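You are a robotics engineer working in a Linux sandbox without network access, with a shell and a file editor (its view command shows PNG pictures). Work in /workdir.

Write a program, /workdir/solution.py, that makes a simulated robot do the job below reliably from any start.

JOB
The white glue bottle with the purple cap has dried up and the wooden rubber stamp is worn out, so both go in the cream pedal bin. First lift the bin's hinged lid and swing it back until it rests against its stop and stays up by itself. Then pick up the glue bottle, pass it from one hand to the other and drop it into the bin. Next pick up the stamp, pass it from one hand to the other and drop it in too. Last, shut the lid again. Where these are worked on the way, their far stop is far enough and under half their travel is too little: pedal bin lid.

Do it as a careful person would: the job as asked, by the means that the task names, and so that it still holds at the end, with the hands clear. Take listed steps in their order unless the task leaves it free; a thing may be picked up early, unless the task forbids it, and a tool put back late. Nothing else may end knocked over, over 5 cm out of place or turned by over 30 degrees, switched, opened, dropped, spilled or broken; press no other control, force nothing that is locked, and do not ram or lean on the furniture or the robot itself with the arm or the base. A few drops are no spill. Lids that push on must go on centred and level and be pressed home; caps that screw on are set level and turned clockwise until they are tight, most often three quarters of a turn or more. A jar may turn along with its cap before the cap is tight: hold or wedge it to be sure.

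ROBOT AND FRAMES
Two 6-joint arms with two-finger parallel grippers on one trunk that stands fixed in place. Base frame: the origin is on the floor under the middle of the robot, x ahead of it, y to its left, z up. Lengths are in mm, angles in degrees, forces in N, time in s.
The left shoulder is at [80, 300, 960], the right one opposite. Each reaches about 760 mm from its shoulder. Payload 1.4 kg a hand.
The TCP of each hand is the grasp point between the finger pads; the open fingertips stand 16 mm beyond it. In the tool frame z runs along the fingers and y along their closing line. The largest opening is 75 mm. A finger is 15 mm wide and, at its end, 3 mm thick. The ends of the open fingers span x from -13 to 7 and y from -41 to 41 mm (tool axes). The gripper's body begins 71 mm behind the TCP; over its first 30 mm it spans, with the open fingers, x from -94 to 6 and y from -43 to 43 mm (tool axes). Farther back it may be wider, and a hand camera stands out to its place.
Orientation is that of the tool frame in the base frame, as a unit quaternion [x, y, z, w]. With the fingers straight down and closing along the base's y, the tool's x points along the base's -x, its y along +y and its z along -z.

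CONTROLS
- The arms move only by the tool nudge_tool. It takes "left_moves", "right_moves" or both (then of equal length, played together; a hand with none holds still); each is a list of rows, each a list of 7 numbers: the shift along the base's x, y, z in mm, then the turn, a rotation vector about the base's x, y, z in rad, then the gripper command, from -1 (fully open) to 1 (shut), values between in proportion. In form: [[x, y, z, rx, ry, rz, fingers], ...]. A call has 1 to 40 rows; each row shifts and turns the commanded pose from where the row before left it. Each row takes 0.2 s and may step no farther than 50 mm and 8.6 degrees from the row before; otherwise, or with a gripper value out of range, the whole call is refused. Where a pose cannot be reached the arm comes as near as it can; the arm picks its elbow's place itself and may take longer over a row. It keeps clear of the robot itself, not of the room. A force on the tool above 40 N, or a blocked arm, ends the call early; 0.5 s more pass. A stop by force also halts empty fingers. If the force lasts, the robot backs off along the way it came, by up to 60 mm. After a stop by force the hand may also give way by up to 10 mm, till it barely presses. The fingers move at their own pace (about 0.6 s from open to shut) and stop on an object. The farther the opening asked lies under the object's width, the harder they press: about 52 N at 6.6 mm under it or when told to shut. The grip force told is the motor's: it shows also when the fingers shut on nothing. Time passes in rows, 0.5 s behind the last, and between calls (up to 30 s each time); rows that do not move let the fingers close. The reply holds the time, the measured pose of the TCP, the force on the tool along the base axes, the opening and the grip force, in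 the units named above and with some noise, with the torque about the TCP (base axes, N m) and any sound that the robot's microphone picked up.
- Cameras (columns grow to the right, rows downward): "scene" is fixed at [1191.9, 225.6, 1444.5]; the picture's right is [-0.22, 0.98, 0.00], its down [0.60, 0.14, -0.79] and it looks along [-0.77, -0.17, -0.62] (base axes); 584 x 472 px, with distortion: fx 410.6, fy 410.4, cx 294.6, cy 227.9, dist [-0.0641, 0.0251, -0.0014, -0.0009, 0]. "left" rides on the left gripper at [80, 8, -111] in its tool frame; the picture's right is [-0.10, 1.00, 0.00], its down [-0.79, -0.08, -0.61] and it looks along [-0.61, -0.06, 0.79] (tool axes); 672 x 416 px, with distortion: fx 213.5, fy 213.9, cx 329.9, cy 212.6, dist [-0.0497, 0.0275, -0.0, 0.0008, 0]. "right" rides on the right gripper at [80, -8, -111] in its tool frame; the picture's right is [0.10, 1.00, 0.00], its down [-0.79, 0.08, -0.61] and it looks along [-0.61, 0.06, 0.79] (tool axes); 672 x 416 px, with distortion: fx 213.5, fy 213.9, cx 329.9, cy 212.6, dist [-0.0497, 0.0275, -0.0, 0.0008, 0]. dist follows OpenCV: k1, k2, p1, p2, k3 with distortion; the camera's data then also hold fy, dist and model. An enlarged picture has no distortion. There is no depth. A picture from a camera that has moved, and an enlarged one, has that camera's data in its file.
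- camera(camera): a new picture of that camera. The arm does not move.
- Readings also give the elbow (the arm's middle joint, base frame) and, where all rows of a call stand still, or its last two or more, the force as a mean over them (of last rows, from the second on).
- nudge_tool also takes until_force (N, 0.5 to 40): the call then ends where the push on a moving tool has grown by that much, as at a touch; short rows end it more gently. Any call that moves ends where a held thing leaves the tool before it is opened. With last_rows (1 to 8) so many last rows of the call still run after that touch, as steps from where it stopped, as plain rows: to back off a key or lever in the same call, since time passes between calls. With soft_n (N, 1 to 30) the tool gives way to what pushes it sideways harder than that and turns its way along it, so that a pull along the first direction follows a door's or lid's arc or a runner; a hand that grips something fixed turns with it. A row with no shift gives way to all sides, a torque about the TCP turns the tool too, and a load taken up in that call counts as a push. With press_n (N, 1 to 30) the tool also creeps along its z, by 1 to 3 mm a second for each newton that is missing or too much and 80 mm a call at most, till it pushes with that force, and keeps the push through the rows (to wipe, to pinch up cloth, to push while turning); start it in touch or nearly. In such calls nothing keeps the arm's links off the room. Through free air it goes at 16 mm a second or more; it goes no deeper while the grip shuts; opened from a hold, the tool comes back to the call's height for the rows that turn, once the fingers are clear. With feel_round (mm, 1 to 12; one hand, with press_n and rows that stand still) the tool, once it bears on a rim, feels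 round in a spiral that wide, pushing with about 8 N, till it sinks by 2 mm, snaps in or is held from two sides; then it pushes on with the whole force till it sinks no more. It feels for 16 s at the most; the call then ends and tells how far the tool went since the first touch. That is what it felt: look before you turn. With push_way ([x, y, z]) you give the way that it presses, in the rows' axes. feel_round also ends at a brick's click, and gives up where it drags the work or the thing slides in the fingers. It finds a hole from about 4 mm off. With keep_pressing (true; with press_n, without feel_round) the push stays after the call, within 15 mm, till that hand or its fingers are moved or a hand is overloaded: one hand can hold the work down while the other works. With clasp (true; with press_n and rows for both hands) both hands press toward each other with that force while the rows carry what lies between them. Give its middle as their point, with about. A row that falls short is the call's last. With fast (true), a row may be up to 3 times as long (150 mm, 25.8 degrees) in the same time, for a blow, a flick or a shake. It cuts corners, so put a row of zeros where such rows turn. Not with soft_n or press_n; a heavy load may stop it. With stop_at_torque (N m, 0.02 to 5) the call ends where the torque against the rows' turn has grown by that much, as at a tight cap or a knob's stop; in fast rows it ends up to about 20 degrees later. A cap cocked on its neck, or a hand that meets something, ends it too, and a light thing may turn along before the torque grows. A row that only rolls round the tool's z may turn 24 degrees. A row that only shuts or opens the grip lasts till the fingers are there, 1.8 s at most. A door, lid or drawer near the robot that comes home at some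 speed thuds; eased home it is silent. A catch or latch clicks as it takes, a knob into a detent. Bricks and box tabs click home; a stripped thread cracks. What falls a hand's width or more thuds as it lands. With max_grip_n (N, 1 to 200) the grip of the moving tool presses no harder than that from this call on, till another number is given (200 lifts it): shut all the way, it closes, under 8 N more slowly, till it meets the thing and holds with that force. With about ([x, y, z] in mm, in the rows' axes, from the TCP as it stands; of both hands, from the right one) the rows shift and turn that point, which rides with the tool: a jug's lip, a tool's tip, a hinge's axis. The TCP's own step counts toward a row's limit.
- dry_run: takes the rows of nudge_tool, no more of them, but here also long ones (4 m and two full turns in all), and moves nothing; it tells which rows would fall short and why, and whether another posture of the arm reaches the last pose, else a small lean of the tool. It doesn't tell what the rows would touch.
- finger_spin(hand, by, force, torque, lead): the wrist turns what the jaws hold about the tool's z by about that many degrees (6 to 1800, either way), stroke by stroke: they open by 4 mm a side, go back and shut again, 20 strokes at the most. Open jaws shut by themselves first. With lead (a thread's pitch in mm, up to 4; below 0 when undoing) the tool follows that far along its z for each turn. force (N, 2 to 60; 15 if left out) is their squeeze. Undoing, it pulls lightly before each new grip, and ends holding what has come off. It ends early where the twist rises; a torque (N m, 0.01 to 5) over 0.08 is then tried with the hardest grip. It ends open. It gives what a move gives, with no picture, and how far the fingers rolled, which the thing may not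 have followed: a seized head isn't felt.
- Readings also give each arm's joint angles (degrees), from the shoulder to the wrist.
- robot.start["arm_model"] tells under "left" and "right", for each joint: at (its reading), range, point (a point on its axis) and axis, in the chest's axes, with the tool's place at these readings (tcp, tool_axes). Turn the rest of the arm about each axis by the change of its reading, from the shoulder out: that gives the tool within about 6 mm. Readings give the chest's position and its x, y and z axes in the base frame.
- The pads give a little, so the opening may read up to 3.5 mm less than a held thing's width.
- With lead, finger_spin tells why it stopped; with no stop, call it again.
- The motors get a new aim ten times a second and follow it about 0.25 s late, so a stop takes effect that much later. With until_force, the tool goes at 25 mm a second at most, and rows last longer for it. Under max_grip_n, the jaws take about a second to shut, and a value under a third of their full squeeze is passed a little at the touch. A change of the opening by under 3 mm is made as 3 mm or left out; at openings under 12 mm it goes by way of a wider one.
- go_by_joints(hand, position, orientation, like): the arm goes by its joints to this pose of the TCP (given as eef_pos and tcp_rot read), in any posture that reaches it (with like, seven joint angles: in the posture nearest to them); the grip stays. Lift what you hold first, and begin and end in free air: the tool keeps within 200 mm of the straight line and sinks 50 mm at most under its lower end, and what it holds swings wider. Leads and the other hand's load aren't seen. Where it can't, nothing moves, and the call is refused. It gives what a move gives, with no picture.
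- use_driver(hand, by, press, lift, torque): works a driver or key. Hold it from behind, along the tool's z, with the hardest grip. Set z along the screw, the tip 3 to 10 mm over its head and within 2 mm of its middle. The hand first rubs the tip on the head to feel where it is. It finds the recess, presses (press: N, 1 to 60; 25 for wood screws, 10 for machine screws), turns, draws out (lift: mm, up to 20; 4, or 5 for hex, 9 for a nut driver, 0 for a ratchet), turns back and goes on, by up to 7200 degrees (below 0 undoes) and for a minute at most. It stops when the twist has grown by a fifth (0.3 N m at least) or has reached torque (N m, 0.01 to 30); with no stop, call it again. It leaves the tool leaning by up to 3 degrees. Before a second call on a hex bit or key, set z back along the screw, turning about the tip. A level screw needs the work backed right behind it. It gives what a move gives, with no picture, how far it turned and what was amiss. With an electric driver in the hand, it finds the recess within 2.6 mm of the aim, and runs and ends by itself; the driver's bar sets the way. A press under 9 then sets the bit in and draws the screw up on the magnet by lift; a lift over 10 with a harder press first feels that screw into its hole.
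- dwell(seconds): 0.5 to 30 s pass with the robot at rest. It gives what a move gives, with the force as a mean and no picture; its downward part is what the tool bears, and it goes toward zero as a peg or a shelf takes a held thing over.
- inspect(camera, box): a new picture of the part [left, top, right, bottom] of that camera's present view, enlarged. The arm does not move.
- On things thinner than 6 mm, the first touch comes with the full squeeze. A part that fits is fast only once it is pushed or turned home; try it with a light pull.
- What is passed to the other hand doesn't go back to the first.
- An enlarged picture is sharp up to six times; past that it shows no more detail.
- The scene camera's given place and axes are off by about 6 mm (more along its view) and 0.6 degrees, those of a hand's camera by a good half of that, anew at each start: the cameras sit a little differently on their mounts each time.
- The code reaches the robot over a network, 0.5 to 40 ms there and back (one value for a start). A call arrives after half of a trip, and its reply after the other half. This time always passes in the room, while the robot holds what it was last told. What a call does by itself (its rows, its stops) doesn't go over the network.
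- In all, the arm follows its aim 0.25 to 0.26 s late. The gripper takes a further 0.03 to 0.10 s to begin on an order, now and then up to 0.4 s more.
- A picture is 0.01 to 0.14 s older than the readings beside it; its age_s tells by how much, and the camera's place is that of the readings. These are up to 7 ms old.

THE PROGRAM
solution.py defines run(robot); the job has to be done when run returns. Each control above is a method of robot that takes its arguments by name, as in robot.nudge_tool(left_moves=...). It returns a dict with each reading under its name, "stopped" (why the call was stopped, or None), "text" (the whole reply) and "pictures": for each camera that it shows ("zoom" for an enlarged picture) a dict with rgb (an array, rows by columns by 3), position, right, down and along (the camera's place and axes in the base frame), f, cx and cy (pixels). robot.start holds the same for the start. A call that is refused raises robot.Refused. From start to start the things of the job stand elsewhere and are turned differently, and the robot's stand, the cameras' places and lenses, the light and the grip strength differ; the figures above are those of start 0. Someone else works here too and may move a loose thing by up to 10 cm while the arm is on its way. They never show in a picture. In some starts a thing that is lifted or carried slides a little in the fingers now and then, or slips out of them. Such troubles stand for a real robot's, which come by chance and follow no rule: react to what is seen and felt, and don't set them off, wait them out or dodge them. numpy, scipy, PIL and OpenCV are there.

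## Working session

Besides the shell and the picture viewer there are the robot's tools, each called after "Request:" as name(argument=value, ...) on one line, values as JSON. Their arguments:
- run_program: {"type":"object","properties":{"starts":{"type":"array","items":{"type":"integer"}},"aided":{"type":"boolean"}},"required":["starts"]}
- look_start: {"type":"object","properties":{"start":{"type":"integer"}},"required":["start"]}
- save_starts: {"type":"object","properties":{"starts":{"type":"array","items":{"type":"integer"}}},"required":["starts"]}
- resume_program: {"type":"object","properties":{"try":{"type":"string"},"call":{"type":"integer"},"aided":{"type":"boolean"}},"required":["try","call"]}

Start 0 reads:
time: 0.0
left_eef_pos: [397.6, 298.4, 885.9]
left_tcp_rot: [0.004, 1.0, -0.003, 0.002]
left_ft_force: [-1.3, 0.0, -0.8]
left_moment: [0.03, 0.01, -0.05]
left_finger_gap: 75.0
left_grip_force: 0.2
left_joint angles: [0.1, 26.6, 0.0, 93.2, 59.9, 89.6, -0.3]
left_elbow: [198.0, 300.0, 1196.0]
right_eef_pos: [397.9, -300.1, 884.2]
right_tcp_rot: [-0.003, 1.0, 0.001, 0.001]
right_ft_force: [-0.2, -0.4, -1.1]
right_moment: [0.01, -0.01, -0.01]
right_finger_gap: 75.0
right_grip_force: 0.1
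right_joint angles: [0.0, 26.8, 0.0, 93.2, 59.8, 89.9, -0.3]
right_elbow: [198.9, -299.9, 1196.0]
chest position: [0.1, 0.0, 960.0]
chest axes: [[1.0, 0.0, 0.0], [0.0, 1.0, 0.0], [0.0, 0.0, 1.0]]
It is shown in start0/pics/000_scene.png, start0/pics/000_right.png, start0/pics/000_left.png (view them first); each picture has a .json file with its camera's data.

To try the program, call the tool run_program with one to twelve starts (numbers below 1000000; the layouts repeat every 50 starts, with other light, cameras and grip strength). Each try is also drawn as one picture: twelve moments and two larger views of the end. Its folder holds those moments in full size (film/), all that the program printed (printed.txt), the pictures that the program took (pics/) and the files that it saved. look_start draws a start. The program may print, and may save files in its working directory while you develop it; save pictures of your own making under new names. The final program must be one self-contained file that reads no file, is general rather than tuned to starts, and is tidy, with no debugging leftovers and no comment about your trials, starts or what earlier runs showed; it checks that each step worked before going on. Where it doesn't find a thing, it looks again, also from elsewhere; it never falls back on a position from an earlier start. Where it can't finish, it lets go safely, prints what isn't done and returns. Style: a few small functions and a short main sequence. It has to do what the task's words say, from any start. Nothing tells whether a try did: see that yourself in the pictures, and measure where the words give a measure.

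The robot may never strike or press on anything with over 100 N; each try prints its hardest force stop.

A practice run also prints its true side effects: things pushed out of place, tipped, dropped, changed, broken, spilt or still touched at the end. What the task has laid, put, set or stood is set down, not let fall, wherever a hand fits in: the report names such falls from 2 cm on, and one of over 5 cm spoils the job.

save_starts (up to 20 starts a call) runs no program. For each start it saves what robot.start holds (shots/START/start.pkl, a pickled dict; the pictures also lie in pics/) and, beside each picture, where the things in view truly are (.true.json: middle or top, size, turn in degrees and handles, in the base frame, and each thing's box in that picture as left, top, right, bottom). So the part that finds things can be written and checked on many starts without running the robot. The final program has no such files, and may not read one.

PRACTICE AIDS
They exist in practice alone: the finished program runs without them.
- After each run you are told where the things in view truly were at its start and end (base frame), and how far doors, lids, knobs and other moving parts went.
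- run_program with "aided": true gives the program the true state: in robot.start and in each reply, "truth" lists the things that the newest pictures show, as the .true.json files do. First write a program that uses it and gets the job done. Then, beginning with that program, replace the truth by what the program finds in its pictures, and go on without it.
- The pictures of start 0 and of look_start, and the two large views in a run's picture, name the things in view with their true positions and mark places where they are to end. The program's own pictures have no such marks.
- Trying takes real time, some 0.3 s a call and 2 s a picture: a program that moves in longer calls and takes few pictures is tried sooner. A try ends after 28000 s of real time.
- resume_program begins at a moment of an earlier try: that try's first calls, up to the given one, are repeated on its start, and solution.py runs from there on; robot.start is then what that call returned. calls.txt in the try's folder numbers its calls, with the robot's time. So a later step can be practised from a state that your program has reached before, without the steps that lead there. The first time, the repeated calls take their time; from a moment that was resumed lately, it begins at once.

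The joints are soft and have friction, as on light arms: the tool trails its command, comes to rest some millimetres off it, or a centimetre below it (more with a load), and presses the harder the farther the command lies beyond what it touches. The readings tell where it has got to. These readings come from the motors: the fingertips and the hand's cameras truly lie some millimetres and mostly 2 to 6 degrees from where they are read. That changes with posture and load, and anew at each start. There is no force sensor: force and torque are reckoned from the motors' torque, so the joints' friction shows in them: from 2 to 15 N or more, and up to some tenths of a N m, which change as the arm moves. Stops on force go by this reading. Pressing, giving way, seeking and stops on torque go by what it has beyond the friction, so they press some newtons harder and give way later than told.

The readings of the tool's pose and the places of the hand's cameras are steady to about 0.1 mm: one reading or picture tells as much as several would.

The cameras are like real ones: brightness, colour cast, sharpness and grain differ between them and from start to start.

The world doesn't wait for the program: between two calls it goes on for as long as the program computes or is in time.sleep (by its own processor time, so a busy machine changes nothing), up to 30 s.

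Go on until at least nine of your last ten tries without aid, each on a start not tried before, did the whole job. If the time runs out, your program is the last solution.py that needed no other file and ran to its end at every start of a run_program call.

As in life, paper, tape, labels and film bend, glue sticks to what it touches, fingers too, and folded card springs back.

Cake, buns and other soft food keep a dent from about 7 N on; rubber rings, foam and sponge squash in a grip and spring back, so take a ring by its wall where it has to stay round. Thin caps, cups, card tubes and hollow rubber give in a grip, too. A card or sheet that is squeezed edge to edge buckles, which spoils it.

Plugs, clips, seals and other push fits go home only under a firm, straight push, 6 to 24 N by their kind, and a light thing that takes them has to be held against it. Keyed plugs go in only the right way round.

```bash
cd /workdir; ls -laR . | head -60; cat start0/pics/*.json; nproc; free -g; python3 -c "import cv2,scipy,numpy;print(cv2.__version__,scipy.__version__,numpy.__version__)"; pip list 2>/dev/null
```

```text
.:
total 16
drwxr-xr-x  4 agent agent 4096 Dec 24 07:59 .
drwxr-xr-x 22 root  root  4096 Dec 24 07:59 ..
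drwxr-xr-x  2 agent agent 4096 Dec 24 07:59 pics
drwxr-xr-x  3 agent agent 4096 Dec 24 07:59 start0

./pics:
total 8
drwxr-xr-x 2 agent agent 4096 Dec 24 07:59 .
drwxr-xr-x 4 agent agent 4096 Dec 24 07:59 ..

./start0:
total 12
drwxr-xr-x 3 agent agent 4096 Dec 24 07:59 .
drwxr-xr-x 4 agent agent 4096 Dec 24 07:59 ..
drwxr-xr-x 2 agent agent 4096 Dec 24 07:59 pics

./start0/pics:
total 1076
drwxr-xr-x 2 agent agent   4096 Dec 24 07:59 .
drwxr-xr-x 3 agent agent   4096 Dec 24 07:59 ..
-rw-r--r-- 1 agent agent    273 Jan  1  1970 000_left.json
-rw-r--r-- 1 agent agent 346010 Jan  1  1970 000_left.png
-rw-r--r-- 1 agent agent    272 Jan  1  1970 000_right.json
-rw-r--r-- 1 agent agent 370200 Jan  1  1970 000_right.png
-rw-r--r-- 1 agent agent    276 Jan  1  1970 000_scene.json
-rw-r--r-- 1 agent agent 359950 Jan  1  1970 000_scene.png
{"position": [316.7, 308.1, 996.6], "right": [0.1045, 0.9945, -0.0074], "down": [0.7828, -0.0776, 0.6174], "along": [0.6135, -0.0703, -0.7866], "f": 213.5, "cx": 329.9, "cy": 212.6, "fy": 213.9, "dist": [-0.0497, 0.0275, -0.0, 0.0008, 0], "model": "radial", "age_s": 0.111}{"position": [317.8, -308.8, 994.8], "right": [-0.1016, 0.9949, 0.0008], "down": [0.7849, 0.0797, 0.6146], "along": [0.6113, 0.0631, -0.7889], "f": 213.5, "cx": 329.9, "cy": 212.6, "fy": 213.9, "dist": [-0.0497, 0.0275, -0.0, 0.0008, 0], "model": "radial", "age_s": 0.099}{"position": [1191.9, 225.6, 1444.5], "right": [-0.2215, 0.9752, 0.0], "down": [0.602, 0.1368, -0.7867], "along": [-0.7671, -0.1743, -0.6174], "f": 410.6, "cx": 294.6, "cy": 227.9, "fy": 410.4, "dist": [-0.0641, 0.0251, -0.0014, -0.0009, 0], "model": "radial", "age_s": 0.103}2
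               total        used        free      shared  buff/cache   available
Mem:               3           0           3           0           0           3
Swap:              0           0           0
4.12.0 1.16.1 2.3.5
```

View /workdir/start0/pics/000_scene.png

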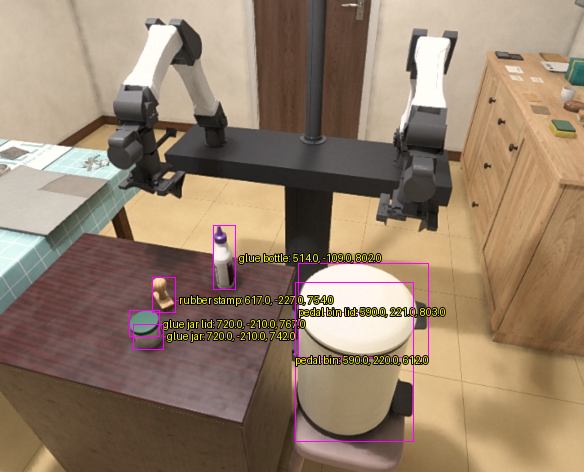

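View /workdir/start0/pics/000_left.png

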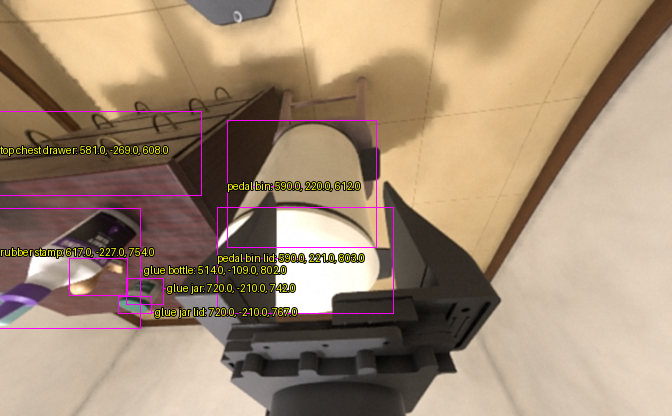

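View /workdir/start0/pics/000_right.png

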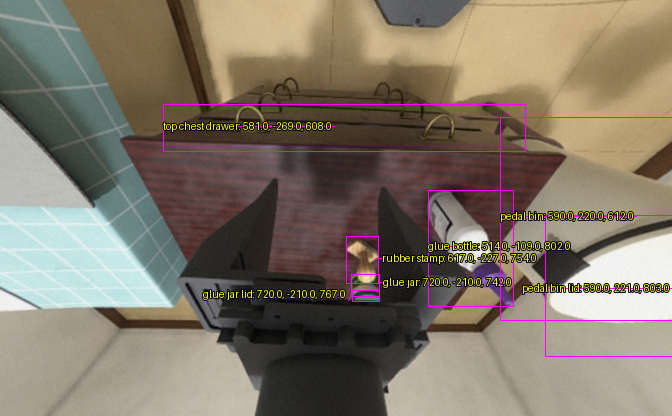

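Request:
save_starts(starts=[0,1,2,3,4,5,6,7,8,9,10,11,12,13,14,15,16,17,18,19])

```text
shots/0: start.pkl, pics/000_scene.true.json, pics/000_right.true.json, pics/000_left.true.json
shots/1: start.pkl, pics/000_scene.true.json, pics/000_right.true.json, pics/000_left.true.json
shots/2: start.pkl, pics/000_scene.true.json, pics/000_right.true.json, pics/000_left.true.json
shots/3: start.pkl, pics/000_scene.true.json, pics/000_right.true.json, pics/000_left.true.json
shots/4: start.pkl, pics/000_scene.true.json, pics/000_right.true.json, pics/000_left.true.json
shots/5: start.pkl, pics/000_scene.true.json, pics/000_right.true.json, pics/000_left.true.json
shots/6: start.pkl, pics/000_scene.true.json, pics/000_right.true.json, pics/000_left.true.json
shots/7: start.pkl, pics/000_scene.true.json, pics/000_right.true.json, pics/000_left.true.json
shots/8: start.pkl, pics/000_scene.true.json, pics/000_right.true.json, pics/000_left.true.json
shots/9: start.pkl, pics/000_scene.true.json, pics/000_right.true.json, pics/000_left.true.json
shots/10: start.pkl, pics/000_scene.true.json, pics/000_right.true.json, pics/000_left.true.json
shots/11: start.pkl, pics/000_scene.true.json, pics/000_right.true.json, pics/000_left.true.json
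shots/12: start.pkl, pics/000_scene.true.json, pics/000_right.true.json, pics/000_left.true.json
shots/13: start.pkl, pics/000_scene.true.json, pics/000_right.true.json, pics/000_left.true.json
shots/14: start.pkl, pics/000_scene.true.json, pics/000_right.true.json, pics/000_left.true.json
shots/15: start.pkl, pics/000_scene.true.json, pics/000_right.true.json, pics/000_left.true.json
shots/16: start.pkl, pics/000_scene.true.json, pics/000_right.true.json, pics/000_left.true.json
shots/17: start.pkl, pics/000_scene.true.json, pics/000_right.true.json, pics/000_left.true.json
shots/18: start.pkl, pics/000_scene.true.json, pics/000_right.true.json, pics/000_left.true.json
shots/19: start.pkl, pics/000_scene.true.json, pics/000_right.true.json, pics/000_left.true.json
```

```bash
cd /workdir; ls -R shots/0; cat shots/0/pics/000_scene.true.json; echo; cat shots/0/pics/000_right.true.json; echo; python3 -c "
import pickle
s=pickle.load(open('shots/0/start.pkl','rb'))
for k,v in s.items():
    if k=='pictures':
        for c,p in v.items(): print(c,{a:(b if a!='rgb' else b.shape) for a,b in p.items()})
    else: print(k,':',v)
"; python3 -V; which gcc g++ cc; python3 -c "import torch"; python3 -c "import sklearn"; python3 -c "import matplotlib"; python3 -c "import numba"; python3 -c "import mujoco"
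```

```text
shots/0:
pics
start.pkl

shots/0/pics:
000_left.json
000_left.png
000_left.true.json
000_right.json
000_right.png
000_right.true.json
000_scene.json
000_scene.png
000_scene.true.json
{"time_s": 0.0, "things": [{"name": "pedal bin lid", "centre": [590.0, 221.0, 803.0], "handles": [[590.0, 357.0, 791.0]], "moves": "turns", "axis": [1.0, 0.0, 0.0], "pivot": [590.0, 95.0, 789.0], "now": -0.0, "shut_open": [0.0, 94.0], "box": [298, 263, 428, 357]}, {"name": "glue bottle", "centre": [514.0, -109.0, 802.0], "size": [66.0, 42.0, 175.0], "yaw": -162.0, "tilt": 0, "foot_top_z": [715.0, 890.0], "box": [213, 225, 235, 289]}, {"name": "rubber stamp", "centre": [617.0, -227.0, 754.0], "size": [62.0, 32.0, 78.0], "yaw": -130.0, "tilt": 0, "foot_top_z": [715.0, 793.0], "box": [152, 277, 175, 312]}, {"name": "top chest drawer", "centre": [581.0, -269.0, 608.0], "handles": [[389.0, -429.0, 633.0], [389.0, -109.0, 633.0]], "moves": "slides", "axis": [-1.0, 0.0, 0.0], "now": 0.0, "shut_open": [0.0, 290.0]}, {"name": "glue jar lid", "centre": [720.0, -210.0, 767.0], "size": [60.0, 60.0, 11.0], "yaw": -90.0, "tilt": 0, "foot_top_z": [761.0, 772.0], "box": [129, 310, 159, 336]}, {"name": "glue jar", "centre": [720.0, -210.0, 742.0], "size": [56.0, 56.0, 55.0], "yaw": -90.0, "tilt": 0, "foot_top_z": [715.0, 770.0], "box": [133, 324, 163, 349]}, {"name": "pedal bin", "centre": [590.0, 220.0, 612.0], "size": [250.0, 250.0, 345.0], "yaw": 180.0, "tilt": 0, "foot_top_z": [440.0, 785.0], "box": [295, 282, 413, 441]}]}
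{"time_s": 0.0, "things": [{"name": "pedal bin lid", "centre": [590.0, 221.0, 803.0], "handles": [[590.0, 357.0, 791.0]], "moves": "turns", "axis": [1.0, 0.0, 0.0], "pivot": [590.0, 95.0, 789.0], "now": -0.0, "shut_open": [0.0, 94.0], "box": [545, 215, 907, 356]}, {"name": "glue bottle", "centre": [514.0, -109.0, 802.0], "size": [66.0, 42.0, 175.0], "yaw": -162.0, "tilt": 0, "foot_top_z": [715.0, 890.0], "box": [428, 190, 513, 306]}, {"name": "rubber stamp", "centre": [617.0, -227.0, 754.0], "size": [62.0, 32.0, 78.0], "yaw": -130.0, "tilt": 0, "foot_top_z": [715.0, 793.0], "box": [346, 236, 378, 283]}, {"name": "top chest drawer", "centre": [581.0, -269.0, 608.0], "handles": [[389.0, -429.0, 633.0], [389.0, -109.0, 633.0]], "moves": "slides", "axis": [-1.0, 0.0, 0.0], "now": 0.0, "shut_open": [0.0, 290.0], "box": [163, 104, 525, 151]}, {"name": "glue jar lid", "centre": [720.0, -210.0, 767.0], "size": [60.0, 60.0, 11.0], "yaw": -90.0, "tilt": 0, "foot_top_z": [761.0, 772.0], "box": [352, 290, 379, 301]}, {"name": "glue jar", "centre": [720.0, -210.0, 742.0], "size": [56.0, 56.0, 55.0], "yaw": -90.0, "tilt": 0, "foot_top_z": [715.0, 770.0], "box": [351, 274, 379, 296]}, {"name": "pedal bin", "centre": [590.0, 220.0, 612.0], "size": [250.0, 250.0, 345.0], "yaw": 180.0, "tilt": 0, "foot_top_z": [440.0, 785.0], "box": [500, 117, 819, 320]}]}
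stopped : None
text : time: 0.0
left_eef_pos: [397.6, 298.4, 885.9]
left_tcp_rot: [0.004, 1.0, -0.003, 0.002]
left_ft_force: [-1.3, 0.0, -0.8]
left_moment: [0.03, 0.01, -0.05]
left_finger_gap: 75.0
left_grip_force: 0.2
left_joint angles: [0.1, 26.6, 0.0, 93.2, 59.9, 89.6, -0.3]
left_elbow: [198.0, 300.0, 1196.0]
right_eef_pos: [397.9, -300.1, 884.2]
right_tcp_rot: [-0.003, 1.0, 0.001, 0.001]
right_ft_force: [-0.2, -0.4, -1.1]
right_moment: [0.01, -0.01, -0.01]
right_finger_gap: 75.0
right_grip_force: 0.1
right_joint angles: [0.0, 26.8, 0.0, 93.2, 59.8, 89.9, -0.3]
right_elbow: [198.9, -299.9, 1196.0]
chest position: [0.1, 0.0, 960.0]
chest axes: [[1.0, 0.0, 0.0], [0.0, 1.0, 0.0], [0.0, 0.0, 1.0]]
time : 0.0
left_eef_pos : [397.6, 298.4, 885.9]
left_tcp_rot : [0.004, 1.0, -0.003, 0.002]
left_ft_force : [-1.3, 0.0, -0.8]
left_moment : [0.03, 0.01, -0.05]
left_finger_gap : 75.0
left_grip_force : 0.2
left_joint angles : [0.1, 26.6, 0.0, 93.2, 59.9, 89.6, -0.3]
left_elbow : [198.0, 300.0, 1196.0]
right_eef_pos : [397.9, -300.1, 884.2]
right_tcp_rot : [-0.003, 1.0, 0.001, 0.001]
right_ft_force : [-0.2, -0.4, -1.1]
right_moment : [0.01, -0.01, -0.01]
right_finger_gap : 75.0
right_grip_force : 0.1
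right_joint angles : [0.0, 26.8, 0.0, 93.2, 59.8, 89.9, -0.3]
right_elbow : [198.9, -299.9, 1196.0]
chest position : [0.1, 0.0, 960.0]
chest axes : [[1.0, 0.0, 0.0], [0.0, 1.0, 0.0], [0.0, 0.0, 1.0]]
scene {'position': array([1191.9,  225.6, 1444.5]), 'right': array([-0.2215,  0.9752,  0.    ]), 'down': array([ 0.602 ,  0.1368, -0.7867]), 'along': array([-0.7671, -0.1743, -0.6174]), 'f': 410.6, 'cx': 294.6, 'cy': 227.9, 'fy': 410.4, 'dist': array([-0.0641,  0.0251, -0.0014, -0.0009,  0.    ]), 'model': 'radial', 'age_s': 0.103, 'rgb': (472, 584, 3)}
right {'position': array([ 317.8, -308.8,  994.8]), 'right': array([-1.016e-01,  9.949e-01,  8.000e-04]), 'down': array([0.7849, 0.0797, 0.6146]), 'along': array([ 0.6113,  0.0631, -0.7889]), 'f': 213.5, 'cx': 329.9, 'cy': 212.6, 'fy': 213.9, 'dist': array([-0.0497,  0.0275, -0.    ,  0.0008,  0.    ]), 'model': 'radial', 'age_s': 0.099, 'rgb': (416, 672, 3)}
left {'position': array([316.7, 308.1, 996.6]), 'right': array([ 0.1045,  0.9945, -0.0074]), 'down': array([ 0.7828, -0.0776,  0.6174]), 'along': array([ 0.6135, -0.0703, -0.7866]), 'f': 213.5, 'cx': 329.9, 'cy': 212.6, 'fy': 213.9, 'dist': array([-0.0497,  0.0275, -0.    ,  0.0008,  0.    ]), 'model': 'radial', 'age_s': 0.111, 'rgb': (416, 672, 3)}
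arm_model : {'left': {'at': [0.09, 26.56, 0.0, 93.23, 59.9, 89.59, -0.28], 'range': [[-148.0, 173.0], [-88.0, 118.0], [0.0, 0.0], [2.0, 175.0], [-88.0, 88.0], [2.0, 178.0], [-118.0, 118.0]], 'point': [[60.0, 300.0, -40.9], [80.0, 299.9, 0.0], [80.0, 299.9, 0.0], [198.0, 299.8, 236.1], [440.5, 299.4, 166.5], [480.4, 299.3, 92.7], [441.0, 299.2, 57.2]], 'axis': [[0.0, 0.0, -1.0], [0.0016, 1.0, 0.0], [0.0, 0.0, 0.0], [0.0016, 1.0, 0.0], [0.0016, 1.0, 0.0], [1.0, -0.0016, 0.0053], [-0.0053, 0.0071, 1.0]], 'slides': [False, False, False, False, False, False, False], 'tcp': [397.7, 298.5, -74.0], 'tool_axes': [[-1.0, 0.0064, -0.0053], [0.0065, 1.0, -0.007], [0.0053, -0.0071, -1.0]]}, 'right': {'at': [-0.04, 26.85, 0.0, 93.23, 59.8, 89.88, -0.31], 'range': [[-148.0, 173.0], [-88.0, 118.0], [0.0, 0.0], [2.0, 175.0], [-88.0, 88.0], [2.0, 178.0], [-118.0, 118.0]], 'point': [[60.0, -300.0, -40.9], [80.0, -300.0, 0.0], [80.0, -300.0, 0.0], [199.2, -300.1, 235.5], [441.3, -300.3, 164.7], [481.0, -300.3, 90.8], [441.5, -300.2, 55.4]], 'axis': [[0.0, 0.0, 1.0], [0.0007, 1.0, 0.0], [0.0, 0.0, 0.0], [0.0007, 1.0, 0.0], [0.0007, 1.0, 0.0], [-1.0, 0.0007, -0.0021], [0.0021, 0.0021, -1.0]], 'slides': [False, False, False, False, False, False, False], 'tcp': [397.8, -300.1, -75.7], 'tool_axes': [[-1.0, -0.0047, -0.0021], [-0.0048, 1.0, 0.002], [0.0021, 0.0021, -1.0]]}}
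Python 3.13.15which: no gcc in (/usr/local/sbin:/usr/local/bin:/usr/sbin:/usr/bin:/sbin:/bin)
which: no g++ in (/usr/local/sbin:/usr/local/bin:/usr/sbin:/usr/bin:/sbin:/bin)
which: no cc in (/usr/local/sbin:/usr/local/bin:/usr/sbin:/usr/bin:/sbin:/bin)
Traceback (most recent call last):
  File "<string>", line 1, in <module>
    import torch
ModuleNotFoundError: No module named 'torch'
Traceback (most recent call last):
  File "<string>", line 1, in <module>
    import sklearn
ModuleNotFoundError: No module named 'sklearn'
Traceback (most recent call last):
  File "<string>", line 1, in <module>
    import matplotlib
ModuleNotFoundError: No module named 'matplotlib'
Traceback (most recent call last):
  File "<string>", line 1, in <module>
    import numba
ModuleNotFoundError: No module named 'numba'
```

```bash
cd /workdir; mkdir -p dev view; cat > dev/mont.py <<'E'
import pickle,sys,cv2,numpy as np
cam=sys.argv[1]; ids=[int(a) for a in sys.argv[3:]]
ims=[]
for i in ids:
    s=pickle.load(open(f'shots/{i}/start.pkl','rb'))
    im=np.ascontiguousarray(s['pictures'][cam]['rgb'][:,:,::-1])
    print(i,im.shape)
    im=cv2.resize(im,(584,472) if cam=='scene' else (672,416))
    cv2.putText(im,str(i),(5,25),0,0.9,(0,0,255),2)
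    ims.append(im)
while len(ims)%3: ims.append(ims[0]*0)
cv2.imwrite(sys.argv[2],np.vstack([np.hstack(ims[k:k+3]) for k in range(0,len(ims),3)]))
E
python3 dev/mont.py scene view/m0.png 0 1 2 3 4 5 6 7 8; python3 dev/mont.py scene view/m1.png 9 10 11 12 13 14 15 16 17
```

```text
0 (472, 584, 3)
1 (472, 584, 3)
2 (472, 584, 3)
3 (472, 584, 3)
4 (472, 584, 3)
5 (472, 584, 3)
6 (472, 584, 3)
7 (472, 584, 3)
8 (472, 584, 3)
9 (472, 584, 3)
10 (472, 584, 3)
11 (472, 584, 3)
12 (472, 584, 3)
13 (472, 584, 3)
14 (472, 584, 3)
15 (472, 584, 3)
16 (472, 584, 3)
17 (472, 584, 3)
```

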